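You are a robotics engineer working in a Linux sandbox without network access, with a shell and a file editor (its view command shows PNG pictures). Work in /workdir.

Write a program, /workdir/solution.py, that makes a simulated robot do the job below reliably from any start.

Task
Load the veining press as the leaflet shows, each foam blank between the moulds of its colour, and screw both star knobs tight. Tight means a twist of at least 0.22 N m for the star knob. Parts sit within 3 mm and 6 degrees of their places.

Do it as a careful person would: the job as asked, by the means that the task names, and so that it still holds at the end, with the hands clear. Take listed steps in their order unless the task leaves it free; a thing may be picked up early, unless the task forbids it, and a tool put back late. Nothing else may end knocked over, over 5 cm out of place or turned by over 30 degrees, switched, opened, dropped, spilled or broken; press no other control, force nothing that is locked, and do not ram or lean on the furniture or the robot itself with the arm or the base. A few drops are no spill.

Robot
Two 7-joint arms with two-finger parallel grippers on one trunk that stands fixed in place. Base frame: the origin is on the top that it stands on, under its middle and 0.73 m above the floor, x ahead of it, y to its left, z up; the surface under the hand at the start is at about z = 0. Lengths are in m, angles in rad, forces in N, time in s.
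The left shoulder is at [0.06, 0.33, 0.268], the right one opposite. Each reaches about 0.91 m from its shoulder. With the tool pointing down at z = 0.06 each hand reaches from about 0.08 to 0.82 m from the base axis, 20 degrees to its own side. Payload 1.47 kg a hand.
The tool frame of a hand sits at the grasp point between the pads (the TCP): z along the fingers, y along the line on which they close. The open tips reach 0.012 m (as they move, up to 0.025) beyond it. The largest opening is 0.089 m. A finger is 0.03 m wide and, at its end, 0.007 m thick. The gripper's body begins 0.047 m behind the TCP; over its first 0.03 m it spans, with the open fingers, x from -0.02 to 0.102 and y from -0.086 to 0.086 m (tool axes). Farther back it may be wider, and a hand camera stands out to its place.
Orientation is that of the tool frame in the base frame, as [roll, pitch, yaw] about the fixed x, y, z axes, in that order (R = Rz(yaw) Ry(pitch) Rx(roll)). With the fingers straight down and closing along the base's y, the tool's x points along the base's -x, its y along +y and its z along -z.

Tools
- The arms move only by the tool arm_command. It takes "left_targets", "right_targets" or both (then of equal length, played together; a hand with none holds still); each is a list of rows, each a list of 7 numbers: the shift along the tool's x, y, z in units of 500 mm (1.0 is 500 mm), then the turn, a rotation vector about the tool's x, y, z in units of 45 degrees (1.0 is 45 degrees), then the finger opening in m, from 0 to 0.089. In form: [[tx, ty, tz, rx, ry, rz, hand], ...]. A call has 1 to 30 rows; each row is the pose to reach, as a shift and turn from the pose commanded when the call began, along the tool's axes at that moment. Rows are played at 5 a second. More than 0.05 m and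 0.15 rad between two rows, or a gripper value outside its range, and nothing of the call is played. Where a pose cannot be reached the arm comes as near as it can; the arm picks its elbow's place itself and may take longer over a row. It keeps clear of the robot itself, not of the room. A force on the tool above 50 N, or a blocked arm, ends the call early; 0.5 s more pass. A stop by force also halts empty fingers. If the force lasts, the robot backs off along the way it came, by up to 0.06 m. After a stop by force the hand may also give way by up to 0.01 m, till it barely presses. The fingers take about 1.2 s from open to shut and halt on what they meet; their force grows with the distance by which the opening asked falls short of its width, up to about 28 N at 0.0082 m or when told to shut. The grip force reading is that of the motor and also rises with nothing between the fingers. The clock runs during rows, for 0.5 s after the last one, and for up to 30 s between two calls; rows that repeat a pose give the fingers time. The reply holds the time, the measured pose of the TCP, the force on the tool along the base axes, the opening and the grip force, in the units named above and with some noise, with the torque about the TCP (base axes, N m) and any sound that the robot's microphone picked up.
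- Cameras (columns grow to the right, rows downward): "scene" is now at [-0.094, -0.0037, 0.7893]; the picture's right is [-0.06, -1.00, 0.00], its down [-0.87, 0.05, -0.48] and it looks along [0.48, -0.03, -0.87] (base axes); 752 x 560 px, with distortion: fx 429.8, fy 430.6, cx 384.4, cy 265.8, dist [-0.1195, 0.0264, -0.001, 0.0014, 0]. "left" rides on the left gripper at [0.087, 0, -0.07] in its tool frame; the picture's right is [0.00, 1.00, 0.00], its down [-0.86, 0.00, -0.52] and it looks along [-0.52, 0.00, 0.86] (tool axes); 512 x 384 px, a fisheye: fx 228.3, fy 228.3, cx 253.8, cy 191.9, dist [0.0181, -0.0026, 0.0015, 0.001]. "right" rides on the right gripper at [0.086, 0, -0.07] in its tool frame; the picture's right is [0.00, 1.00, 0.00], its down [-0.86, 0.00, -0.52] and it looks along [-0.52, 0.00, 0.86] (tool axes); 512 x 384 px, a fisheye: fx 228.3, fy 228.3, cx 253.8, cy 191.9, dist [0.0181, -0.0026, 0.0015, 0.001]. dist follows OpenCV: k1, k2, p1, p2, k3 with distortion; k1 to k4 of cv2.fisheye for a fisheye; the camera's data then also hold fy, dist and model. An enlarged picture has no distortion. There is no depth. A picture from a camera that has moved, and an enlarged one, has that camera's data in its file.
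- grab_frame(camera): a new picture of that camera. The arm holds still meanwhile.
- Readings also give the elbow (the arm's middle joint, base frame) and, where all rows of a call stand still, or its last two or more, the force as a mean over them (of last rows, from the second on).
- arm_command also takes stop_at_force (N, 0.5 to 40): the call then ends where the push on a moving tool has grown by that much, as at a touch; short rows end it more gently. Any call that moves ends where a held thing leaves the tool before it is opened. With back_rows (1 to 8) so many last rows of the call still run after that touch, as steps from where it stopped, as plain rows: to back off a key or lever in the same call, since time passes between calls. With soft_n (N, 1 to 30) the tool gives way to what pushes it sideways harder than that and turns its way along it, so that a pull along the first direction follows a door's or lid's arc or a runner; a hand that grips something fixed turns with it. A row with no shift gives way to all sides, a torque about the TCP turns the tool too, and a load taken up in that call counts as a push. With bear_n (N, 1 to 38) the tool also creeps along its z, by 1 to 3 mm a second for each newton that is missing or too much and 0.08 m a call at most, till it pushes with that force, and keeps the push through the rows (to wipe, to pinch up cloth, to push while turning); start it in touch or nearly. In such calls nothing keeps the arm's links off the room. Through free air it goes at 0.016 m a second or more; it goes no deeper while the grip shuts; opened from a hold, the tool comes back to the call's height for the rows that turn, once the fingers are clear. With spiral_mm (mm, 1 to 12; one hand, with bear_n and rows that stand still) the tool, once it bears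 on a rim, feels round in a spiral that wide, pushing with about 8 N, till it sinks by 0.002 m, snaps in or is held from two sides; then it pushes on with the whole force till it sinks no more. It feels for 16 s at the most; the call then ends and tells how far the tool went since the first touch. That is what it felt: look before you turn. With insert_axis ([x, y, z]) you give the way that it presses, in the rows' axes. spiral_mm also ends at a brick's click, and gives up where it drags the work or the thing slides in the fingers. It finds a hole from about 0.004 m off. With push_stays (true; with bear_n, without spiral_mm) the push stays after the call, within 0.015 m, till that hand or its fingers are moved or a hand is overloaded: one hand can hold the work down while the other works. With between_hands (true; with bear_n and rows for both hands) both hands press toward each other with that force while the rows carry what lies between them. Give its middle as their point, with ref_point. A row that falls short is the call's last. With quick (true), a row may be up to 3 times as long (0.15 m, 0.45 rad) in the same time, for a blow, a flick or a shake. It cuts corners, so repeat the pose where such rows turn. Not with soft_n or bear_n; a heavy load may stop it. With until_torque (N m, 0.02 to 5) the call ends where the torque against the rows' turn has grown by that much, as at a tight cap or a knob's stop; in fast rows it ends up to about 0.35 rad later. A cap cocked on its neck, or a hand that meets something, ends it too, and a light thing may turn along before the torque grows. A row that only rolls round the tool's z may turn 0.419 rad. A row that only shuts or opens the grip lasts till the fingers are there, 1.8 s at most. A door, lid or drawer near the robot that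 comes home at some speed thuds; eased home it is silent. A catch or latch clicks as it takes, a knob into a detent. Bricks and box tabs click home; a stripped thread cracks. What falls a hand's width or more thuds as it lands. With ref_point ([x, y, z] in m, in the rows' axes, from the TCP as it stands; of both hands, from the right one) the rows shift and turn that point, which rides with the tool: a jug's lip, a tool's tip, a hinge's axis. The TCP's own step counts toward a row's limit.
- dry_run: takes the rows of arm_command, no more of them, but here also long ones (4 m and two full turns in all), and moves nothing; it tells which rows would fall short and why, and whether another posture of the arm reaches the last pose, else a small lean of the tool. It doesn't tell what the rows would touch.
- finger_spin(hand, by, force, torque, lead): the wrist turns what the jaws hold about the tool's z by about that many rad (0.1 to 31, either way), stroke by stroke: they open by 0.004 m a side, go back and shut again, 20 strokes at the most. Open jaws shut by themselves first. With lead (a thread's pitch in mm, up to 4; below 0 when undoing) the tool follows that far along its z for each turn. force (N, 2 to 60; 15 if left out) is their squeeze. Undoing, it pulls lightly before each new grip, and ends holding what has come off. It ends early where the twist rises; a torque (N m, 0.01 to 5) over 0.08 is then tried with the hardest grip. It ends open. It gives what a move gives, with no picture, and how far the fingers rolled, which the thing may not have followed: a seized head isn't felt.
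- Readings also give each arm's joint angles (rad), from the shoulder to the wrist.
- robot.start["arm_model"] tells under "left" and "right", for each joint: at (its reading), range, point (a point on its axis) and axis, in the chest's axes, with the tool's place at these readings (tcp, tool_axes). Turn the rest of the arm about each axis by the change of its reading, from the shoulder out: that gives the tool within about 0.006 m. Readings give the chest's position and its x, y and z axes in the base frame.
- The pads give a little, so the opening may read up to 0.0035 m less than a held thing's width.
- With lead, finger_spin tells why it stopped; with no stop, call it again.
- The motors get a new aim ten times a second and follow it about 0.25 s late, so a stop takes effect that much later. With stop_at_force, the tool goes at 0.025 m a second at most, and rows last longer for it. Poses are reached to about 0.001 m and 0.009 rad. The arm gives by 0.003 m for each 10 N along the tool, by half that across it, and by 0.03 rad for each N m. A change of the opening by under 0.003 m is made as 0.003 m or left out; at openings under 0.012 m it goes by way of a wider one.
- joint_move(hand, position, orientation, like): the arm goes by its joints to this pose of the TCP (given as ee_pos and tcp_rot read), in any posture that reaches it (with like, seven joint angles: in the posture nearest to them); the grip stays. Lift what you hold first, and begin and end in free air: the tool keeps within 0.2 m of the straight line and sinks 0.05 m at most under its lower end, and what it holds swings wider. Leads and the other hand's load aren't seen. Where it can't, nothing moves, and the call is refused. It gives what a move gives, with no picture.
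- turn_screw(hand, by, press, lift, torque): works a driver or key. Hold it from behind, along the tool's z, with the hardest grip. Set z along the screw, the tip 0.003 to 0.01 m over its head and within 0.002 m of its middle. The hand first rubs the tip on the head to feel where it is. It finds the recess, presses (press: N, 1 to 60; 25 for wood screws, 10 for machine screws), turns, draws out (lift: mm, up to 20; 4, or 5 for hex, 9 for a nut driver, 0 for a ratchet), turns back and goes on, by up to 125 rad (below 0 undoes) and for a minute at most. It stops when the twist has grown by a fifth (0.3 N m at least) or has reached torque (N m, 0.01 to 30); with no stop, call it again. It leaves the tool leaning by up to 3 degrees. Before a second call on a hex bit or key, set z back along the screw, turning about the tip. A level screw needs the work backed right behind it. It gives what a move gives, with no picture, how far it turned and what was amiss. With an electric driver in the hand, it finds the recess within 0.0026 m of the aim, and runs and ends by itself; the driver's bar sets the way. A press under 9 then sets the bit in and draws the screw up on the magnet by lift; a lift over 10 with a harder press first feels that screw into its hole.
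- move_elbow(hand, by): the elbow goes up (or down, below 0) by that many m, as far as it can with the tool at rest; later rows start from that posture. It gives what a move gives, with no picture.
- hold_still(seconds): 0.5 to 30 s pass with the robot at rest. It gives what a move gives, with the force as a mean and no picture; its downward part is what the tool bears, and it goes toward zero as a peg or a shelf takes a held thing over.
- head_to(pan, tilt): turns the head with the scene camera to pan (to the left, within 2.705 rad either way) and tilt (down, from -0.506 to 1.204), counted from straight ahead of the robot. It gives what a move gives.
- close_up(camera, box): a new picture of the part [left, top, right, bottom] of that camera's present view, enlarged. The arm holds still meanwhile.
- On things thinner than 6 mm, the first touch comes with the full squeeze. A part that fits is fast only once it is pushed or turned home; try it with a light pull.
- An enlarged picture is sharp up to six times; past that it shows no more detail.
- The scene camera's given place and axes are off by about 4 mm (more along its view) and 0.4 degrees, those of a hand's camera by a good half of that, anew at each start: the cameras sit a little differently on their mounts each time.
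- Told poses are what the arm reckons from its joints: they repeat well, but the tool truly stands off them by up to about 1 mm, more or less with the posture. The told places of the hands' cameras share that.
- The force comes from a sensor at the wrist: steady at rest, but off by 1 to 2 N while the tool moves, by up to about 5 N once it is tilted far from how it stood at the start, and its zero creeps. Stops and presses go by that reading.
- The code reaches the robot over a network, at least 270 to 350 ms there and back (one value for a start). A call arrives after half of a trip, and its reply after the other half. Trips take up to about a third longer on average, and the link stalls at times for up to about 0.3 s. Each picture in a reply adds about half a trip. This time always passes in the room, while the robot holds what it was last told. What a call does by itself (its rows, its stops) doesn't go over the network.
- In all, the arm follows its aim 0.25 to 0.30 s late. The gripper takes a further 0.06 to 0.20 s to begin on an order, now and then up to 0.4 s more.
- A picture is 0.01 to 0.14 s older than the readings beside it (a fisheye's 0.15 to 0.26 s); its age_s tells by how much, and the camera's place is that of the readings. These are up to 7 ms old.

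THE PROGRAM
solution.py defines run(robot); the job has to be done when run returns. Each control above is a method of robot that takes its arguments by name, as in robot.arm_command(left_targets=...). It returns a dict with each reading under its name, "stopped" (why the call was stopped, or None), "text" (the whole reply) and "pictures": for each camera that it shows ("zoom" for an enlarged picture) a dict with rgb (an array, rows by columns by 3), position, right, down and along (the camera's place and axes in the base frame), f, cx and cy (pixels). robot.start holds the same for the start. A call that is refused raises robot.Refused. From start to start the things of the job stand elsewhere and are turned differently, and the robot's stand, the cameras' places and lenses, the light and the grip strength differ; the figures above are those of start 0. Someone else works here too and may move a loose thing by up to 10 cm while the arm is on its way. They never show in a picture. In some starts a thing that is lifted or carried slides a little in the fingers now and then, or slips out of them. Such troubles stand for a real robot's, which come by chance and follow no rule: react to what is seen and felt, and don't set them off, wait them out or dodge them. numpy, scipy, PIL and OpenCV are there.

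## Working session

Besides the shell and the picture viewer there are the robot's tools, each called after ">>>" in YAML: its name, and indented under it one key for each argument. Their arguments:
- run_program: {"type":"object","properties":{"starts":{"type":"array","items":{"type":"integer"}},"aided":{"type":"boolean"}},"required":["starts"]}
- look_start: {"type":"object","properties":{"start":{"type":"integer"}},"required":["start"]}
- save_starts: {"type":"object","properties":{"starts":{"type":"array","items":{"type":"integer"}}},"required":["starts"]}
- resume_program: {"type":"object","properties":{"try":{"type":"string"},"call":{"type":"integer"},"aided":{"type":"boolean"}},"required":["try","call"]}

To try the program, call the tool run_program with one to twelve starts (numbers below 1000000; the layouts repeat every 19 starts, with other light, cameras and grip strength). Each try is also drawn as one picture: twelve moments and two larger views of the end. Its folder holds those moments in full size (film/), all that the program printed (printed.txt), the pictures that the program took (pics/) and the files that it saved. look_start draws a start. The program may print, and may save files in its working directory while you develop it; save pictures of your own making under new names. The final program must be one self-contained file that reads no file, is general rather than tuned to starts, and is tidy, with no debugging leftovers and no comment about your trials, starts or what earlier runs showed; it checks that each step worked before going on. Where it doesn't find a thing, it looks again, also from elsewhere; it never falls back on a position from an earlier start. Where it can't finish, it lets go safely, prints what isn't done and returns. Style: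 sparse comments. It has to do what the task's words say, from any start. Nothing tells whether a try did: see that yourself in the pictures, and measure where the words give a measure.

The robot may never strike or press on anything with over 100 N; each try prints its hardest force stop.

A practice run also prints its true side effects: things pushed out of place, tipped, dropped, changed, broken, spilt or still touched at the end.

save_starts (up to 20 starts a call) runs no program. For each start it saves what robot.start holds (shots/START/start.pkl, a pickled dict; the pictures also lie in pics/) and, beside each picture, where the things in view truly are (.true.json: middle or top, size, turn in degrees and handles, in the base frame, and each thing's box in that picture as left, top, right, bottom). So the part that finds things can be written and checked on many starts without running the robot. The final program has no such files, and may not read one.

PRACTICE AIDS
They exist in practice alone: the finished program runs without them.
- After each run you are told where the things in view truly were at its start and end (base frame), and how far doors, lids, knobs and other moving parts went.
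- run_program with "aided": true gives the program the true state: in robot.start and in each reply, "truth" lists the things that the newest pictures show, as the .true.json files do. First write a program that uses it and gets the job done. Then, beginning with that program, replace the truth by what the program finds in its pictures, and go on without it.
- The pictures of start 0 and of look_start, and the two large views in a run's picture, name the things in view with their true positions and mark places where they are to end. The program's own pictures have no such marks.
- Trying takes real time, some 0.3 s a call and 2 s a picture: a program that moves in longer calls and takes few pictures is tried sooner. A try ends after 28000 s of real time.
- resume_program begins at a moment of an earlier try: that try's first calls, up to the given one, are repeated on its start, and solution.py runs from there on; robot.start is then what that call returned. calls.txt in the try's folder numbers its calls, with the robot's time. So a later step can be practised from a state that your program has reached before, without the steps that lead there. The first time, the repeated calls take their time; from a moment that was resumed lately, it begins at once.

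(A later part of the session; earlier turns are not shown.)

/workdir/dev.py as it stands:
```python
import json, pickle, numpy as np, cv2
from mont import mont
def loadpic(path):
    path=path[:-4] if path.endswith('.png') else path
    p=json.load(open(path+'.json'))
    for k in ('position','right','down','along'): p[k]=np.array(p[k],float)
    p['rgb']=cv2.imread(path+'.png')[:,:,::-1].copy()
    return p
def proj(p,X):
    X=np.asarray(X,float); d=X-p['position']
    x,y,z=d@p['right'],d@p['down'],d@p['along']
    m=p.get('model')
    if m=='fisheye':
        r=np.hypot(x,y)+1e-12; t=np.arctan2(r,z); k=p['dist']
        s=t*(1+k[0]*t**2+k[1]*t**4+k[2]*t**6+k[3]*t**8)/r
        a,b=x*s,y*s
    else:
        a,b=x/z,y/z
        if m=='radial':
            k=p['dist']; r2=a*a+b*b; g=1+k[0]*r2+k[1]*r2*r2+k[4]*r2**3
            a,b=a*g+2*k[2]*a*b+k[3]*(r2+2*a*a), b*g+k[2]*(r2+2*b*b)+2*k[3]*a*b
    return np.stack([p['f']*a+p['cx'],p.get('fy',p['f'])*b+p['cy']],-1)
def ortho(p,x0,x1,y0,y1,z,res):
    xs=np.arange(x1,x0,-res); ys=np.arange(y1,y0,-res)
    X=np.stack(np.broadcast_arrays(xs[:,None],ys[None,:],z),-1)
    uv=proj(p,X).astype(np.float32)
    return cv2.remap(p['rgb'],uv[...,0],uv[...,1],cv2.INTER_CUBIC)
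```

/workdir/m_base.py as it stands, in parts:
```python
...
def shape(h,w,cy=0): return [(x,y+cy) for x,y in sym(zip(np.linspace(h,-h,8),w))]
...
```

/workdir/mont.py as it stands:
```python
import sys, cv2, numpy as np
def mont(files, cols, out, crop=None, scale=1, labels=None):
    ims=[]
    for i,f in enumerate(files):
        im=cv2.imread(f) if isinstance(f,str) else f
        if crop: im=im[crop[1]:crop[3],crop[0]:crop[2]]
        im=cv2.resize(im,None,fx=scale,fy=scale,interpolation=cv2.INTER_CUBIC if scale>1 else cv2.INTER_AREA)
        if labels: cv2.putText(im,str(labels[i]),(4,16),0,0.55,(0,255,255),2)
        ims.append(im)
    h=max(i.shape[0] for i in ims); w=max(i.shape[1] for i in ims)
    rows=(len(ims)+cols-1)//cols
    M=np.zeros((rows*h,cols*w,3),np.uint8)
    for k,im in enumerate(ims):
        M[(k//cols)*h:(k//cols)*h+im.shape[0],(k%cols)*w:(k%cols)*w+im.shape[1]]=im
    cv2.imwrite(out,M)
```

View /workdir/m1.png

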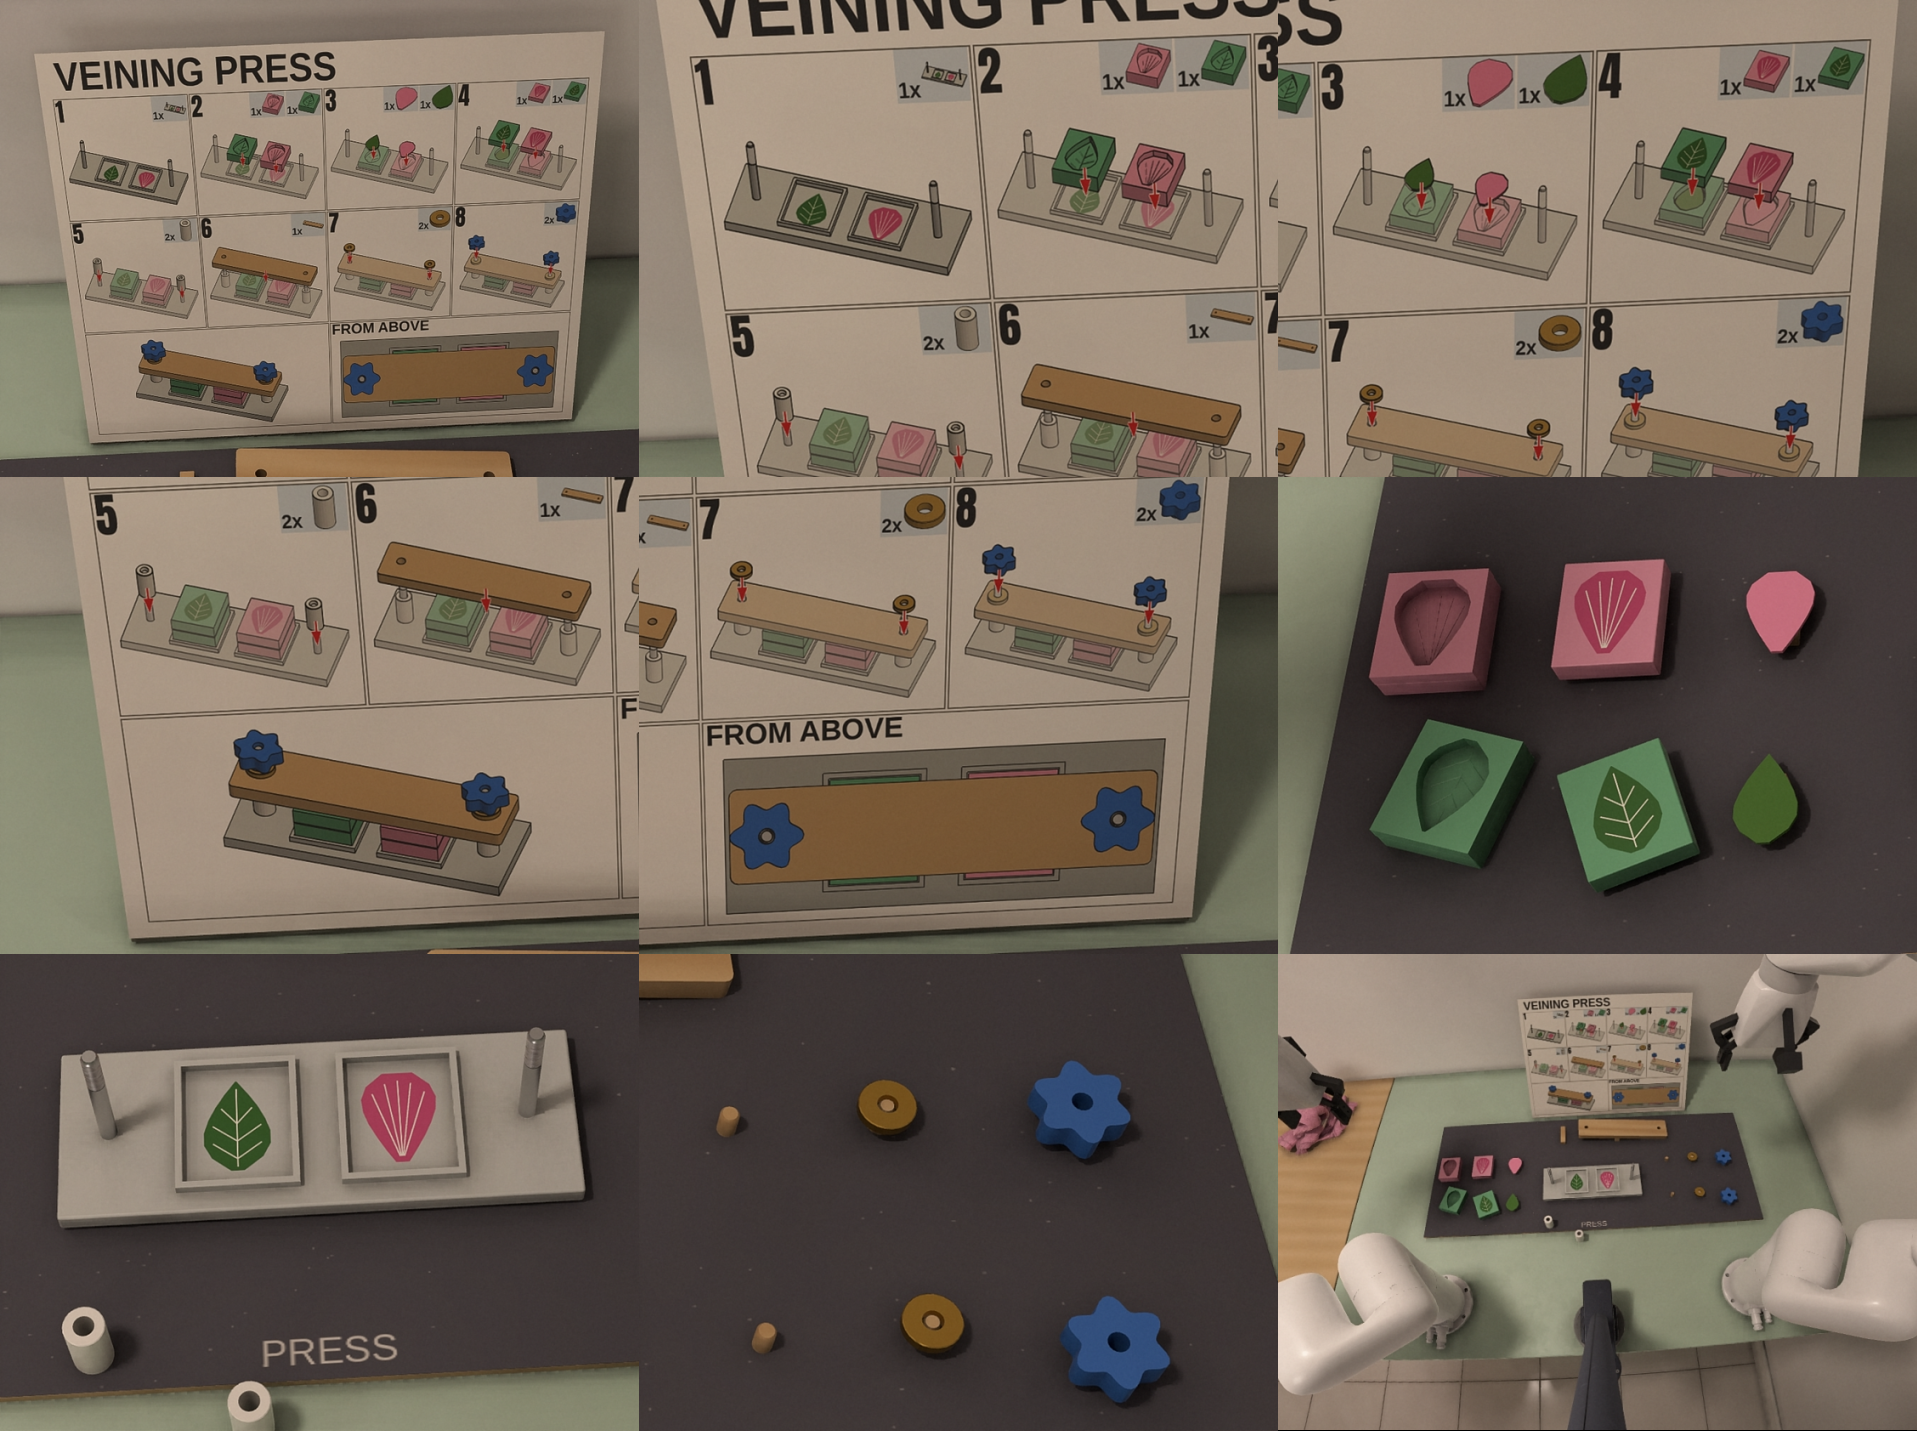

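View /workdir/m2.png

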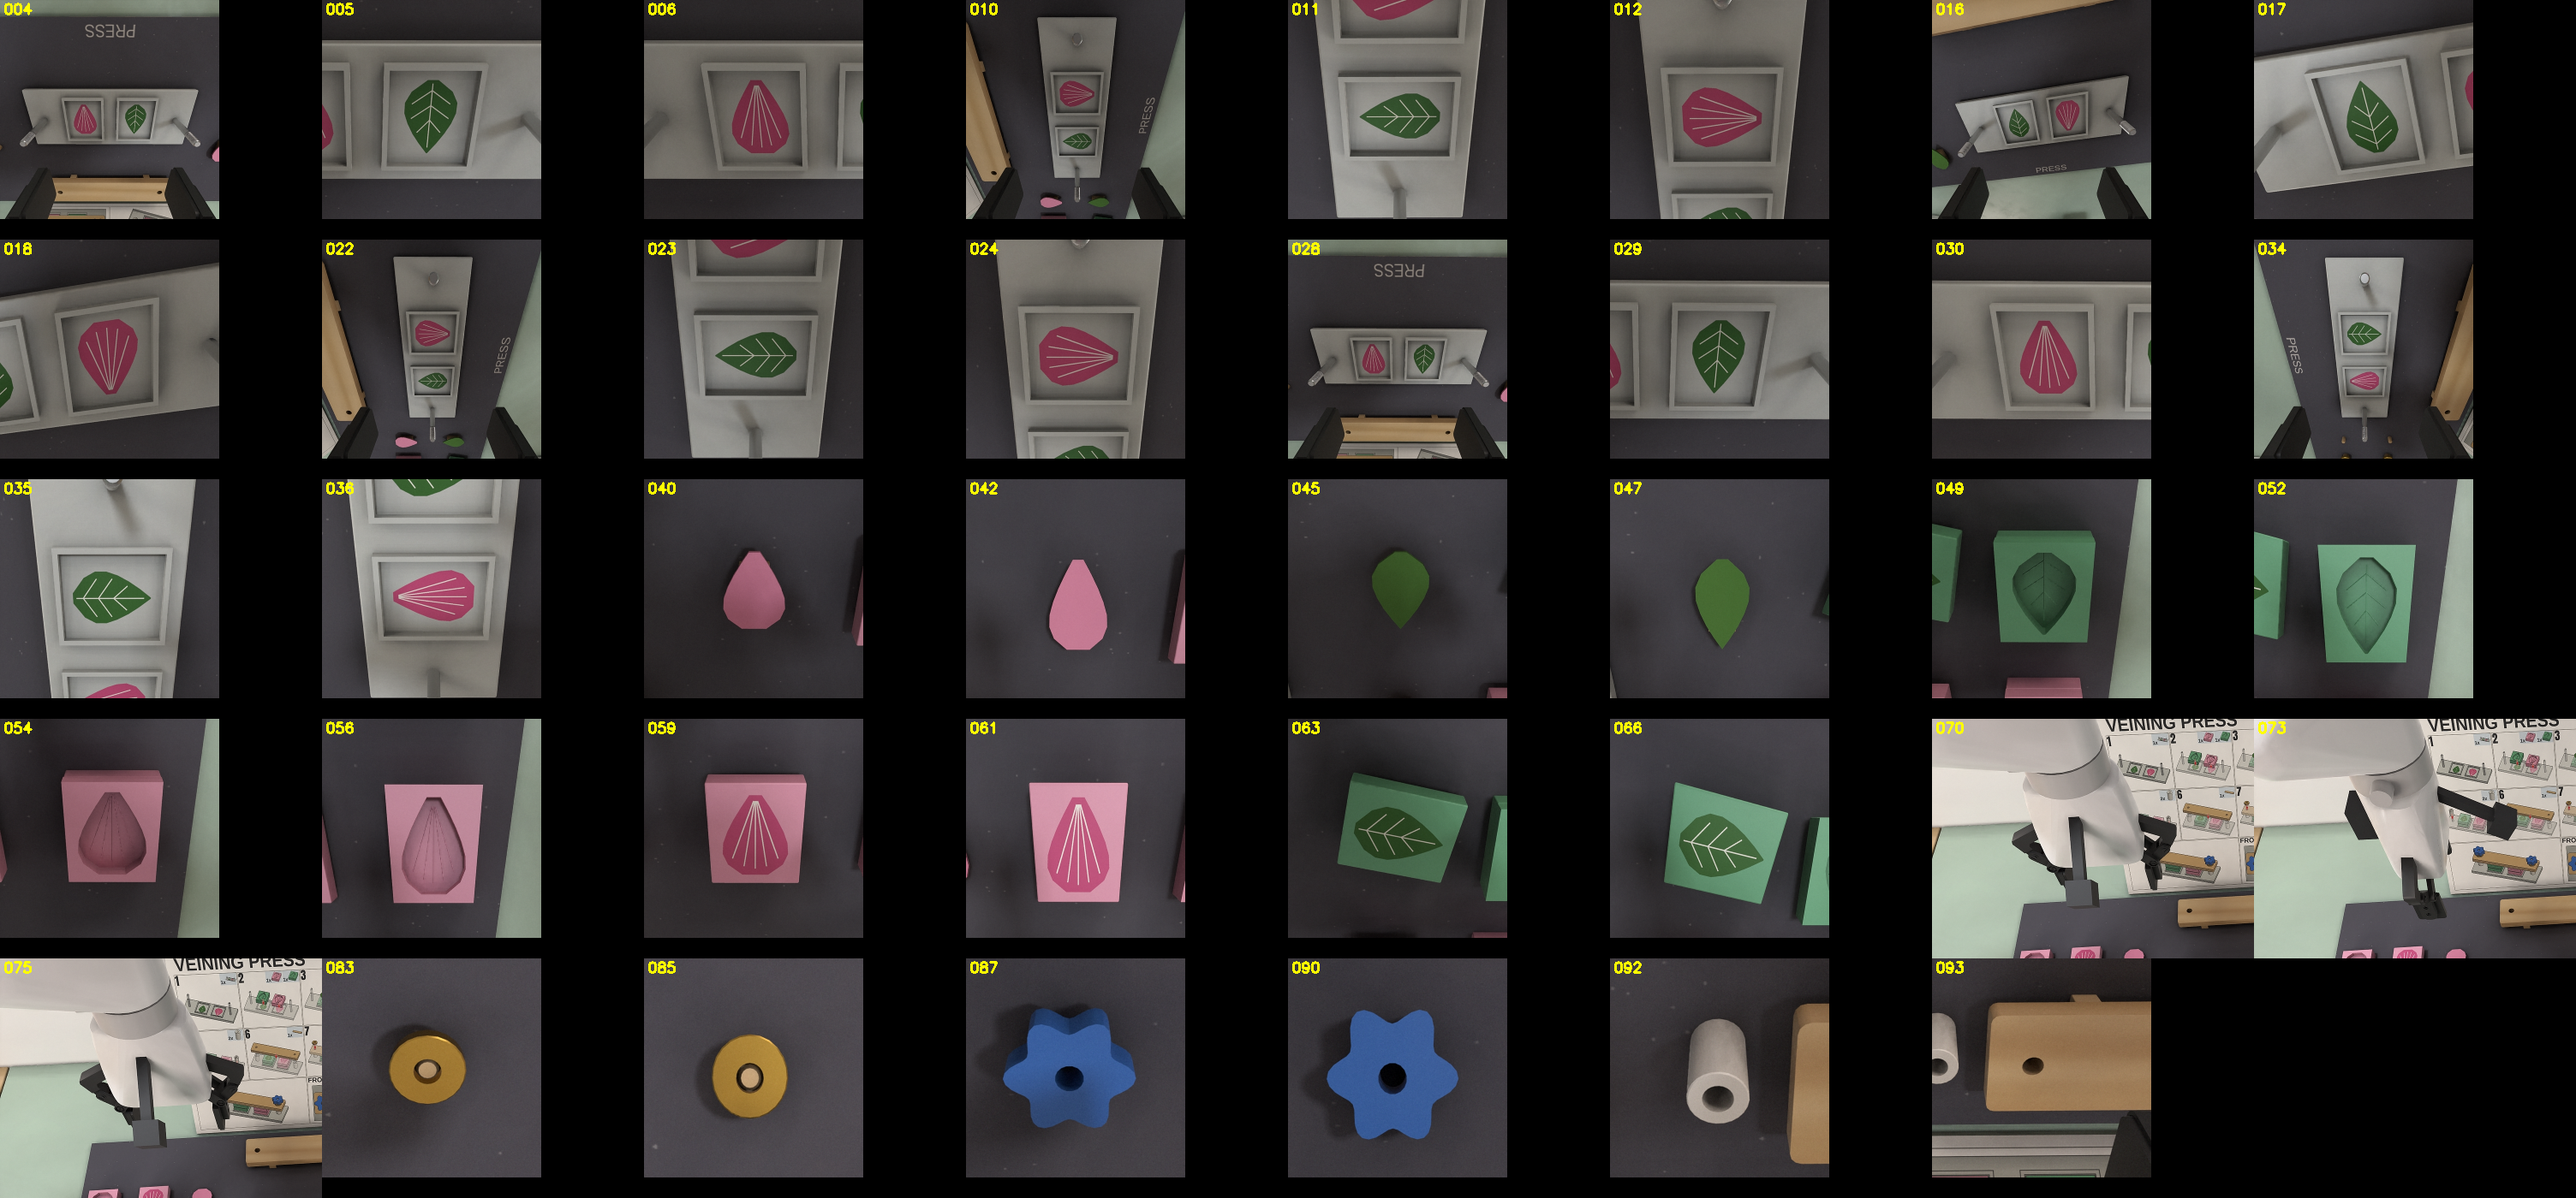

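View /workdir/m3.png

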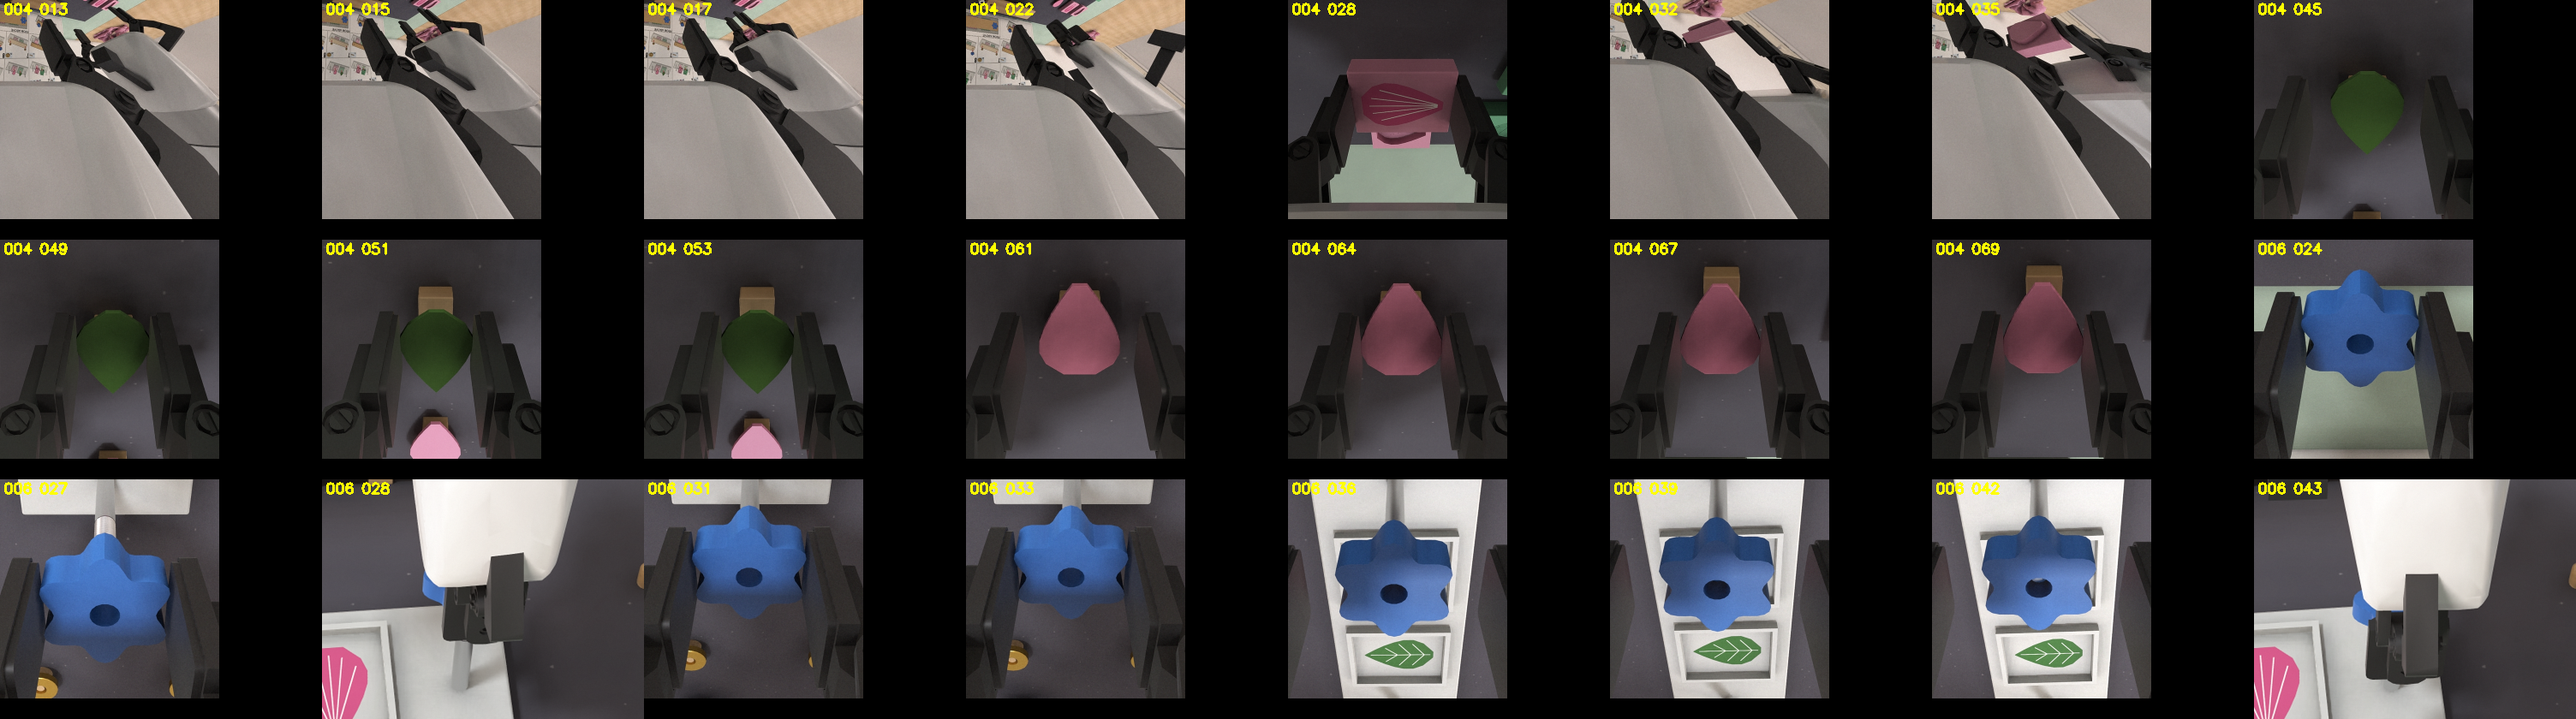

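```bash
cd /workdir && python - <<'E'
import json,glob
L=json.load(open(glob.glob('runs/005*/log.json')[0]))
for r in L[:60]:
    if 'right_ee_pos' in r and r['name'] in('arm_command','joint_move'):
        print(r['n'],r['name'][:5],r['args'].get('position',''),r['right_ee_pos'],r['right_tcp_rot'],r['right_joint angles'])
L=json.load(open(glob.glob('runs/006*/log.json')[0]))
for r in L:
    if r['name'] in('finger_spin',) or r.get('stopped'): print(r['n'],r['name'],r['args'],r['text'][:900]); print()
E
cat runs/003*/pics/005_zoom.json; echo; cat runs/003*/pics/006_zoom.json
```

```text
2 arm_c  [0.3889, -0.2515, 0.3443] [-3.141, 0.0, -3.14] [0.833, -0.539, -0.442, 2.152, -0.223, 1.489, -2.677]
3 arm_c  [0.3714, -0.1584, 0.254] [-3.138, -0.003, -2.161] [1.691, -0.768, -0.925, 2.318, -0.602, 1.391, -3.068]
4 arm_c  [0.3393, -0.0697, 0.1217] [-3.138, 0.0, -2.056] [2.166, -0.649, -1.365, 2.461, -0.785, 1.0, -2.88]
6 arm_c  [0.3404, -0.0687, 0.1221] [3.136, -0.003, -2.056] [2.183, -0.67, -1.379, 2.449, -0.794, 1.016, -2.876]
7 arm_c  [0.3386, -0.0698, 0.1208] [-3.138, 0.0, -2.056] [2.173, -0.667, -1.37, 2.463, -0.803, 1.009, -2.868]
9 arm_c  [0.3399, -0.0686, 0.1217] [-3.138, 0.0, -2.056] [2.178, -0.665, -1.372, 2.456, -0.799, 1.011, -2.869]
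10 arm_c  [0.3439, -0.048, 0.1414] [-3.142, 0.005, -1.457] [2.745, -2.014, -1.009, 2.292, -1.578, 2.267, -3.063]
12 arm_c  [0.3436, -0.0468, 0.1425] [-3.14, 0.004, -1.457] [2.751, -2.009, -1.009, 2.286, -1.576, 2.265, -3.061]
13 arm_c  [0.3424, -0.0466, 0.1426] [3.141, 0.002, -1.457] [2.761, -2.023, -0.998, 2.288, -1.583, 2.283, -3.058]
15 arm_c  [0.3416, -0.0462, 0.1434] [-3.141, -0.005, -1.448] [2.768, -2.014, -0.998, 2.283, -1.576, 2.286, -3.06]
16 arm_c  [0.336, -0.0429, 0.1518] [3.142, -0.002, -2.068] [2.616, -1.7, -1.148, 2.286, -1.386, 1.974, -2.445]
18 arm_c  [0.3359, -0.042, 0.1527] [3.14, 0.0, -2.067] [2.608, -1.676, -1.157, 2.285, -1.372, 1.95, -2.45]
19 arm_c  [0.3348, -0.0432, 0.1528] [-3.141, 0.0, -2.067] [2.604, -1.676, -1.157, 2.288, -1.37, 1.95, -2.447]
21 arm_c  [0.3359, -0.0421, 0.1524] [-3.141, -0.002, -2.067] [2.608, -1.674, -1.159, 2.283, -1.372, 1.95, -2.45]
22 arm_c  [0.3487, -0.0791, 0.1499] [3.138, 0.007, -1.9] [2.48, -1.714, -1.145, 2.346, -1.37, 1.965, -2.69]
24 arm_c  [0.3485, -0.0782, 0.1487] [-3.142, -0.003, -1.892] [2.489, -1.707, -1.15, 2.339, -1.368, 1.969, -2.693]
25 arm_c  [0.3483, -0.0792, 0.1485] [-3.142, -0.003, -1.892] [2.485, -1.707, -1.15, 2.342, -1.368, 1.969, -2.695]
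27 arm_c  [0.3482, -0.0783, 0.1496] [3.14, 0.005, -1.901] [2.482, -1.71, -1.148, 2.344, -1.368, 1.963, -2.688]
28 arm_c  [0.3484, -0.0583, 0.1324] [-3.136, -0.002, -1.651] [2.522, -1.672, -1.215, 2.323, -1.403, 1.902, -2.92]
30 arm_c  [0.3484, -0.0583, 0.1323] [3.138, -0.002, -1.644] [2.52, -1.676, -1.215, 2.318, -1.398, 1.902, -2.932]
31 arm_c  [0.3483, -0.0585, 0.1312] [-3.141, 0.002, -1.648] [2.517, -1.676, -1.218, 2.323, -1.403, 1.897, -2.929]
33 arm_c  [0.3483, -0.0586, 0.1323] [-3.141, 0.0, -1.648] [2.519, -1.674, -1.216, 2.321, -1.4, 1.899, -2.929]
34 arm_c  [0.3484, -0.0585, 0.1299] [-3.141, 0.0, -1.648] [2.515, -1.676, -1.222, 2.323, -1.405, 1.895, -2.929]
35 arm_c  [0.3484, -0.0584, 0.128] [-3.141, 0.0, -1.648] [2.513, -1.677, -1.227, 2.327, -1.408, 1.892, -2.93]
36 arm_c  [0.3486, -0.0583, 0.1257] [-3.141, 0.0, -1.648] [2.512, -1.679, -1.232, 2.328, -1.414, 1.888, -2.93]
37 arm_c  [0.3485, -0.0584, 0.1248] [-3.141, 0.0, -1.648] [2.51, -1.679, -1.236, 2.33, -1.415, 1.887, -2.93]
38 arm_c  [0.3486, -0.0583, 0.1225] [-3.141, 0.0, -1.648] [2.508, -1.681, -1.241, 2.332, -1.421, 1.883, -2.932]
39 arm_c  [0.3484, -0.0583, 0.1205] [-3.141, 0.0, -1.648] [2.506, -1.682, -1.246, 2.334, -1.424, 1.881, -2.932]
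40 arm_c  [0.3487, -0.0583, 0.1185] [-3.141, 0.0, -1.648] [2.505, -1.684, -1.253, 2.335, -1.429, 1.878, -2.934]
41 arm_c  [0.3485, -0.0582, 0.1163] [-3.141, 0.0, -1.648] [2.503, -1.686, -1.258, 2.339, -1.435, 1.874, -2.934]
42 arm_c  [0.3593, -0.1356, 0.1179] [3.142, 0.003, -1.628] [2.361, -2.021, -1.117, 2.461, -1.531, 2.196, -3.068]
43 arm_c  [0.3583, -0.1393, 0.1178] [3.141, 0.0, -1.635] [2.349, -2.021, -1.117, 2.468, -1.525, 2.197, -3.063]
44 arm_c  [0.3581, -0.1423, 0.1178] [-3.142, -0.009, -1.644] [2.346, -2.016, -1.119, 2.468, -1.52, 2.203, -3.054]
45 arm_c  [0.3579, -0.1457, 0.1166] [-3.142, -0.009, -1.644] [2.33, -2.019, -1.122, 2.477, -1.52, 2.203, -3.061]
46 arm_c  [0.3579, -0.1457, 0.1166] [-3.142, -0.009, -1.644] [2.33, -2.019, -1.122, 2.477, -1.52, 2.203, -3.061]
47 arm_c  [0.3576, -0.1494, 0.1178] [3.14, -0.009, -1.653] [2.318, -2.019, -1.119, 2.482, -1.513, 2.203, -3.058]
49 arm_c  [0.3336, -0.0954, 0.1341] [-3.14, -0.005, -1.571] [2.424, -1.768, -1.164, 2.429, -1.389, 1.99, -3.002]
50 arm_c  [0.3339, -0.0946, 0.1253] [-3.14, 0.005, -1.564] [2.396, -1.754, -1.199, 2.447, -1.403, 1.944, -3.021]
51 arm_c  [0.3337, -0.0954, 0.1252] [-3.14, -0.004, -1.572] [2.4, -1.749, -1.199, 2.443, -1.398, 1.95, -3.011]
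54 arm_c  [0.3345, -0.0956, 0.0997] [-3.14, -0.004, -1.572] [2.349, -1.71, -1.292, 2.471, -1.438, 1.859, -3.033]
56 arm_c  [0.335, -0.0948, 0.0427] [3.142, -0.002, -1.597] [2.292, -1.663, -1.484, 2.508, -1.555, 1.698, -3.032]
24 arm_command {'stop_at_force': 3} time_s: 35.3
left_ee_pos: [0.3801, 0.3004, 0.2498]
left_tcp_rot: [-3.142, -0.003, -2.841]
left_wrist_force: [0.1, -0.3, -0.5]
left_moment: [0.05, 0.01, 0.0]
left_gripper_width: 0.0888
left_finger_force: 0.1
left_joint angles: [0.101, -0.525, -0.009, 2.464, -0.003, 1.204, -2.747]
left_elbow: [-0.041, 0.3411, 0.5478]
right_ee_pos: [0.3344, -0.0963, 0.1087]
right_tcp_rot: [3.141, 0.002, 1.573]
right_wrist_force: [0.4, 0.0, 0.6]
right_moment: [0.0, 0.08, 0.0]
right_gripper_width: 0.0389
right_finger_force: 27.9
right_joint angles: [0.688, -0.166, 0.017, 2.601, 0.003, 0.709, -0.869]
right_elbow: [0.0621, -0.3269, 0.566]
right joints allow a turn about the tool's z of: [4.014, -2.269]
chest position: [-0.0002, -0.0001, 0.2678]
chest axes: [[1.0, 0.0, 0.0], [0.0, 1.0, 0.0], [0.0, 0.0, 1.0]]
head pan, tilt: [-0.075, 1.045]
stopped in row 1 (right hand): the force on the tool changed by as much a

28 finger_spin {'hand': 'right', 'by': 6.3, 'lead': 1.25, 'torque': 0.3} time_s: 57.9
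left_ee_pos: [0.3801, 0.3004, 0.2498]
left_tcp_rot: [-3.142, -0.003, -2.841]
left_wrist_force: [0.0, -0.4, -0.5]
left_mean force: [0.1, -0.34, -0.5]
left_moment: [0.06, 0.01, 0.0]
left_gripper_width: 0.0888
left_finger_force: 0.1
left_joint angles: [0.101, -0.525, -0.009, 2.464, -0.003, 1.204, -2.747]
left_elbow: [-0.041, 0.3411, 0.5478]
right_ee_pos: [0.3345, -0.0945, 0.1081]
right_tcp_rot: [-3.135, 0.002, -1.585]
right_wrist_force: [-0.2, 0.0, 0.1]
right_mean force: [-0.01, -0.05, 0.07]
right_moment: [0.01, -0.03, -0.01]
right_gripper_width: 0.0576
right_finger_force: 0.1
right_joint angles: [0.316, -0.178, 0.401, 2.602, 0.103, 0.7, 2.217]
right_elbow: [0.0489, -0.3121, 0.5649]
chest position: [-0.0002, -0.0001, 0.2678]
chest axes: [[1.0, 0.0, 0.0], [0.0, 1.0, 0.0], [0.0, 0.0, 1.0]]
head pan, tilt: [-0.075, 1.045]
fingers rolled: 6.301
strokes: 3

30 finger_spin {'hand': 'right', 'by': 6.3, 'lead': 1.25, 'torque': 0.3} time_s: 87.4
left_ee_pos: [0.3801, 0.3004, 0.2498]
left_tcp_rot: [-3.142, -0.002, -2.843]
left_wrist_force: [0.0, -0.4, -0.5]
left_mean force: [0.0, -0.32, -0.47]
left_moment: [0.07, 0.0, 0.0]
left_gripper_width: 0.0888
left_finger_force: 0.2
left_joint angles: [0.101, -0.525, -0.009, 2.464, -0.003, 1.204, -2.747]
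left_elbow: [-0.041, 0.3411, 0.5478]
right_ee_pos: [0.3342, -0.0955, 0.1071]
right_tcp_rot: [-3.131, 0.002, -1.609]
right_wrist_force: [0.1, -0.1, 0.1]
right_mean force: [-0.04, 0.0, 0.11]
right_moment: [0.02, 0.01, -0.01]
right_gripper_width: 0.0576
right_finger_force: 0.0
right_joint angles: [0.248, -0.185, 0.471, 2.608, 0.122, 0.695, 2.229]
right_elbow: [0.0461, -0.3091, 0.5649]
chest position: [-0.0002, -0.0001, 0.2678]
chest axes: [[1.0, 0.0, 0.0], [0.0, 1.0, 0.0], [0.0, 0.0, 1.0]]
head pan, tilt: [-0.075, 1.045]
fingers rolled: 6.301
strokes: 3

32 finger_spin {'hand': 'right', 'by': 6.3, 'lead': 1.25, 'torque': 0.3} time_s: 117.2
left_ee_pos: [0.3801, 0.3004, 0.2498]
left_tcp_rot: [-3.142, -0.002, -2.841]
left_wrist_force: [0.0, -0.5, -0.4]
left_mean force: [-0.01, -0.48, -0.47]
left_moment: [0.08, 0.0, -0.01]
left_gripper_width: 0.0888
left_finger_force: 0.0
left_joint angles: [0.101, -0.525, -0.009, 2.464, -0.003, 1.204, -2.747]
left_elbow: [-0.041, 0.3411, 0.5478]
right_ee_pos: [0.3353, -0.0939, 0.1061]
right_tcp_rot: [-3.136, -0.009, -1.618]
right_wrist_force: [-0.2, -0.1, 0.2]
right_mean force: [-0.5, -0.23, 0.56]
right_moment: [0.0, -0.03, 0.0]
right_gripper_width: 0.0576
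right_finger_force: 0.1
right_joint angles: [0.206, -0.173, 0.513, 2.594, 0.117, 0.705, 2.241]
right_elbow: [0.0489, -0.306, 0.5651]
chest position: [-0.0002, -0.0001, 0.2678]
chest axes: [[1.0, 0.0, 0.0], [0.0, 1.0, 0.0], [0.0, 0.0, 1.0]]
head pan, tilt: [-0.075, 1.045]
fingers rolled: 6.301
strokes: 3

{"position": [0.2494, 0.0012, 0.2211], "right": [0.0005, 1.0, -0.001], "down": [0.8557, 0.0, 0.5176], "along": [0.5176, -0.0011, -0.8557], "f": 876.5, "cx": 103.1, "cy": 403.2, "age_s": 0.217}
{"position": [0.2494, 0.0012, 0.2211], "right": [0.0005, 1.0, -0.001], "down": [0.8557, 0.0, 0.5175], "along": [0.5175, -0.0011, -0.8557], "f": 874.0, "cx": 415.2, "cy": 402.8, "age_s": 0.219}
```

```bash
cd /workdir && python - <<'E'
import pickle,numpy as np
np.set_printoptions(precision=2,suppress=True,linewidth=200)
for i in range(19):
    s=pickle.load(open(f'shots/{i}/start.pkl','rb'))
    print(i,np.array(s['left_ee_pos']),np.array(s['left_joint angles']),np.array(s['right_ee_pos']),np.array(s['right_joint angles']),s.get('head pan, tilt'))
print(s.keys()); print(s['pictures']['scene'].keys())
E
```

```text
0 [0.44 0.15 0.27] [ 0.69 -0.2  -0.23  2.13 -0.05  1.21 -2.66] [ 0.36 -0.16  0.35] [ 1.11 -0.52 -0.44  2.12 -0.21  1.5  -2.4 ] [-0.056, 1.065]
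1 [0.45 0.11 0.27] [ 0.56 -0.11 -0.04  2.03 -0.01  1.22 -2.63] [ 0.39 -0.25  0.34] [ 0.95 -0.57 -0.52  2.15 -0.27  1.5  -2.62] [-0.075, 1.045]
2 [0.46 0.02 0.31] [ 0.42  0.1   0.26  1.68 -0.03  1.36 -2.46] [ 0.45 -0.47  0.33] [-1.21 -0.32  0.73  1.98  0.21  1.41  2.6 ] [-0.162, 1.059]
3 [0.46 0.03 0.34] [ 0.46  0.09  0.19  1.63 -0.02  1.43 -2.48] [ 0.44 -0.38  0.25] [-0.99 -0.45  0.74  2.28  0.31  1.21  2.73] [-0.134, 1.03]
4 [0.37 0.28 0.34] [ 1.39 -0.94 -0.73  2.18 -0.57  1.72 -2.33] [ 0.46 -0.07  0.25] [ 0.48  0.    0.1   1.98  0.    1.16 -2.56] [0.316, 1.107]
5 [0.45 0.12 0.29] [ 0.68 -0.14 -0.18  2.01 -0.03  1.27 -2.63] [ 0.41 -0.22  0.26] [ 0.91 -0.45 -0.52  2.32 -0.23  1.23 -2.63] [0.087, 1.082]
6 [0.39 0.25 0.31] [ 1.14 -0.63 -0.66  2.23 -0.38  1.44 -2.52] [ 0.37 -0.12  0.34] [ 0.71 -0.35 -0.09  2.07 -0.04  1.41 -2.52] [0.264, 1.073]
7 [0.38 0.08 0.3 ] [ 0.73 -0.24 -0.07  2.09 -0.02  1.29 -2.47] [ 0.39 -0.25  0.28] [ 1.11 -0.63 -0.68  2.32 -0.39  1.35 -2.52] [-0.049, 1.031]
8 [0.41 0.3  0.29] [ 1.09 -0.65 -0.78  2.23 -0.45  1.42 -2.64] [ 0.46 -0.02  0.26] [ 0.43  0.11  0.24  1.82 -0.03  1.22 -2.47] [0.157, 1.084]
9 [0.39 0.03 0.28] [ 0.57 -0.12  0.16  2.01  0.02  1.25 -2.42] [ 0.37 -0.28  0.33] [ 1.24 -0.84 -0.69  2.22 -0.5   1.62 -2.43] [-0.038, 1.045]
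10 [0.46 0.41 0.28] [-0.65 -0.28  0.4   2.14  0.11  1.26  2.84] [ 0.54 -0.03  0.25] [ 0.13  0.37  0.52  1.55 -0.19  1.27 -2.46] [0.188, 1.047]
11 [0.44 0.14 0.26] [ 0.96 -0.18 -0.47  2.11 -0.09  1.19 -2.6 ] [ 0.4  -0.23  0.31] [ 1.15 -0.58 -0.67  2.22 -0.35  1.41 -2.52] [0.007, 1.019]
12 [0.38 0.09 0.32] [ 0.86 -0.27 -0.19  2.04 -0.06  1.38 -2.45] [ 0.33 -0.2   0.35] [ 0.65 -0.6  -0.15  2.21 -0.09  1.53 -2.61] [0.134, 1.072]
13 [0.41 0.22 0.32] [ 0.65 -0.4  -0.28  2.16 -0.11  1.37 -2.73] [ 0.35 -0.17  0.35] [ 1.09 -0.55 -0.43  2.15 -0.22  1.51 -2.41] [0.101, 1.058]
14 [0.34 0.19 0.34] [ 0.92 -0.59 -0.32  2.22 -0.18  1.49 -2.49] [ 0.37 -0.12  0.31] [ 0.85 -0.36 -0.22  2.14 -0.08  1.35 -2.48] [0.091, 1.011]
15 [0.42 0.19 0.32] [ 0.63 -0.33 -0.23  2.1  -0.07  1.36 -2.71] [ 0.42 -0.19  0.27] [ 1.18 -0.39 -0.7   2.22 -0.26  1.24 -2.54] [0.072, 1.065]
16 [0.42 0.2  0.32] [ 0.67 -0.35 -0.27  2.12 -0.09  1.36 -2.71] [ 0.36 -0.15  0.34] [ 1.03 -0.48 -0.38  2.13 -0.17  1.46 -2.44] [-0.077, 1.056]
17 [0.39 0.04 0.28] [ 0.7  -0.14  0.01  2.05  0.    1.24 -2.43] [ 0.55 -0.35  0.26] [ 1.8  -0.63 -1.51  1.85 -0.64  1.38 -2.7 ] [-0.155, 1.058]
18 [0.45 0.11 0.27] [ 0.56 -0.11 -0.04  2.02 -0.    1.23 -2.63] [ 0.42 -0.19  0.25] [ 1.42 -0.49 -0.9   2.25 -0.4   1.24 -2.42] [0.131, 1.044]
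dict_keys(['stopped', 'text', 'time_s', 'left_ee_pos', 'left_tcp_rot', 'left_wrist_force', 'left_moment', 'left_gripper_width', 'left_finger_force', 'left_joint angles', 'left_elbow', 'right_ee_pos', 'right_tcp_rot', 'right_wrist_force', 'right_moment', 'right_gripper_width', 'right_finger_force', 'right_joint angles', 'right_elbow', 'chest position', 'chest axes', 'head pan, tilt', 'pictures', 'arm_model'])
dict_keys(['position', 'right', 'down', 'along', 'f', 'cx', 'cy', 'fy', 'dist', 'model', 'age_s', 'rgb'])
```

```bash
cd /workdir && python - <<'E'
from dev import *
np.set_printoptions(precision=2,suppress=True,linewidth=220)
def col(p,t,off):
    a=np.radians(t['yaw']+90); R=np.array([[np.cos(a),-np.sin(a)],[np.sin(a),np.cos(a)]])
    out=[]
    for o in off:
        X=np.r_[t['centre'][:2]+R@np.array(o)/1000,t['foot_top_z'][1] if 'base' not in t['name'] and 'board' not in t['name'] else (0.016 if 'base' in t['name'] else 0.006)]
        u=proj(p,X)
        if not(2<u[0]<p['rgb'].shape[1]-3 and 2<u[1]<p['rgb'].shape[0]-3): return None
        u=np.round(u).astype(int); out.append(p['rgb'][u[1]-1:u[1]+2,u[0]-1:u[0]+2].reshape(-1,3))
    return np.median(np.concatenate(out),0)
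for cam in ('scene','left','right'):
  D={}
  for i in range(19):
    p=loadpic(f'shots/{i}/pics/000_{cam}'); T=json.load(open(f'shots/{i}/pics/000_{cam}.true.json'))['things']
    b=[t for t in T if 'board' in t['name']]
    if not b: continue
    ref=col(p,b[0],[(-120,y) for y in(-150,-100,100,150)]+[(50,y) for y in (-140,0,140)])
    if ref is None: continue
    D.setdefault('board raw',[]).append(np.r_[np.log(ref[0]/ref[1]),np.log(ref[2]/ref[1]),ref[1]])
    for t in T:
        n=t['name']
        off={'press base':[(0,70),(0,-70)],'press bar':[(0,0),(0,40),(0,-40)],'thick washer':[(8,0),(-8,0),(0,8),(0,-8)],'star knob':[(10,0),(-10,0),(0,10),(0,-10)],'stop sleeve':[(7,0),(-7,0),(0,7),(0,-7)],'press project board':[(-200,0),(-200,100)]}.get(n,[(0,0),(5,5),(-5,-5)])
        if 'leaflet' in n: continue
        c=col(p,t,off)
        if c is None: continue
        c=np.log((c+1)/ref); D.setdefault(n,[]).append([c[0]-c[1],c[2]-c[1],c.mean()])
  print(cam)
  for n,v in D.items():
    v=np.array(v); print(f'{n:22s}',len(v),np.percentile(v,10,0),np.median(v,0),np.percentile(v,90,0))
E
```

```text
scene
board raw              19 [ 0.05 -0.   39.2 ] [ 0.07  0.03 50.  ] [ 0.11  0.11 57.4 ]
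lower leaf mould       19 [-0.49 -0.36  0.33] [-0.47 -0.33  0.54] [-0.37 -0.21  0.96]
leaf blank             19 [-0.46 -0.85 -0.17] [-0.44 -0.81  0.01] [-0.42 -0.77  0.18]
upper leaf mould       19 [-0.47 -0.64 -0.01] [-0.43 -0.56  0.33] [-0.39 -0.49  0.55]
stop sleeve            38 [-0.05 -0.13  0.14] [-0.02 -0.1   0.66] [0.   0.   1.12]
thick washer           38 [ 0.12 -0.79  0.05] [ 0.17 -0.67  0.26] [ 0.21 -0.29  0.52]
lower petal mould      19 [0.34 0.06 0.69] [0.37 0.09 0.86] [0.39 0.11 1.03]
petal blank            19 [0.43 0.1  0.69] [0.46 0.13 0.94] [0.48 0.16 1.2 ]
upper petal mould      19 [0.52 0.17 0.68] [0.61 0.2  0.83] [0.65 0.23 1.07]
press bar              19 [ 0.14 -0.45  0.43] [ 0.17 -0.4   0.62] [ 0.2  -0.36  0.89]
star knob              38 [-0.59  0.37  0.21] [-0.54  0.43  0.36] [-0.32  0.48  0.7 ]
press project board    19 [-0.16 -0.2   0.76] [-0.14 -0.18  0.88] [-0.13 -0.15  0.99]
press base             19 [-0.06 -0.13  0.68] [-0.04 -0.1   0.76] [-0.02 -0.08  0.9 ]
left
board raw              11 [ 0.02 -0.02 42.  ] [ 0.08  0.04 50.  ] [ 0.1   0.07 54.  ]
lower leaf mould       11 [-0.48 -0.36  0.49] [-0.46 -0.32  0.69] [-0.4  -0.28  0.86]
leaf blank             11 [-0.47 -0.83 -0.04] [-0.45 -0.8   0.13] [-0.45 -0.73  0.29]
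upper leaf mould       11 [-0.39 -0.58  0.31] [-0.37 -0.46  0.51] [-0.34 -0.39  0.67]
stop sleeve            21 [-0.09 -0.12  0.49] [-0.03 -0.1   0.81] [-0.01 -0.06  1.04]
thick washer           21 [ 0.14 -0.75  0.16] [ 0.17 -0.64  0.34] [ 0.2  -0.43  0.49]
lower petal mould      11 [0.33 0.05 0.86] [0.35 0.09 0.99] [0.36 0.13 1.14]
petal blank            11 [0.42 0.11 0.8 ] [0.44 0.12 1.03] [0.47 0.19 1.27]
upper petal mould      11 [0.52 0.14 0.78] [0.56 0.17 0.95] [0.59 0.25 1.11]
press bar              11 [ 0.12 -0.44  0.41] [ 0.17 -0.41  0.63] [ 0.2  -0.39  1.03]
star knob              20 [-0.55  0.37  0.24] [-0.51  0.42  0.38] [-0.46  0.5   0.59]
press base             11 [-0.06 -0.13  0.55] [-0.05 -0.09  0.84] [-0.04 -0.06  0.88]
press project board    1 [-0.15 -0.12  0.82] [-0.15 -0.12  0.82] [-0.15 -0.12  0.82]
right
board raw              14 [ 0.05  0.   41.6 ] [ 0.07  0.03 50.5 ] [ 0.11  0.1  58.1 ]
lower leaf mould       9 [-0.52 -0.37 -0.64] [-0.49 -0.34  0.58] [-0.38 -0.22  0.72]
leaf blank             14 [-0.46 -0.83 -2.69] [-0.43 -0.77  0.04] [-0.19 -0.25  0.24]
upper leaf mould       12 [-0.5  -0.76 -3.65] [-0.44 -0.54  0.29] [-0.41 -0.49  0.49]
stop sleeve            24 [-0.07 -0.14  0.63] [-0.03 -0.09  0.87] [-0.01 -0.04  1.09]
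thick washer           27 [ 0.16 -0.86  0.28] [ 0.18 -0.79  0.41] [ 0.21 -0.71  0.73]
lower petal mould      11 [0.32 0.05 0.55] [0.35 0.09 0.95] [0.4  0.13 1.1 ]
petal blank            14 [0.41 0.11 0.86] [0.43 0.13 0.96] [0.45 0.16 1.23]
upper petal mould      12 [0.55 0.18 0.82] [0.6  0.21 0.83] [0.61 0.26 1.06]
press bar              14 [ 0.12 -0.41  0.52] [ 0.16 -0.38  0.74] [ 0.18 -0.35  1.07]
star knob              27 [-0.57  0.42  0.37] [-0.55  0.45  0.42] [-0.51  0.49  0.66]
press project board    10 [-0.15 -0.2   0.86] [-0.14 -0.16  0.94] [-0.12 -0.13  1.07]
press base             14 [-0.06 -0.12  0.57] [-0.05 -0.09  0.74] [-0.02 -0.05  0.9 ]
```

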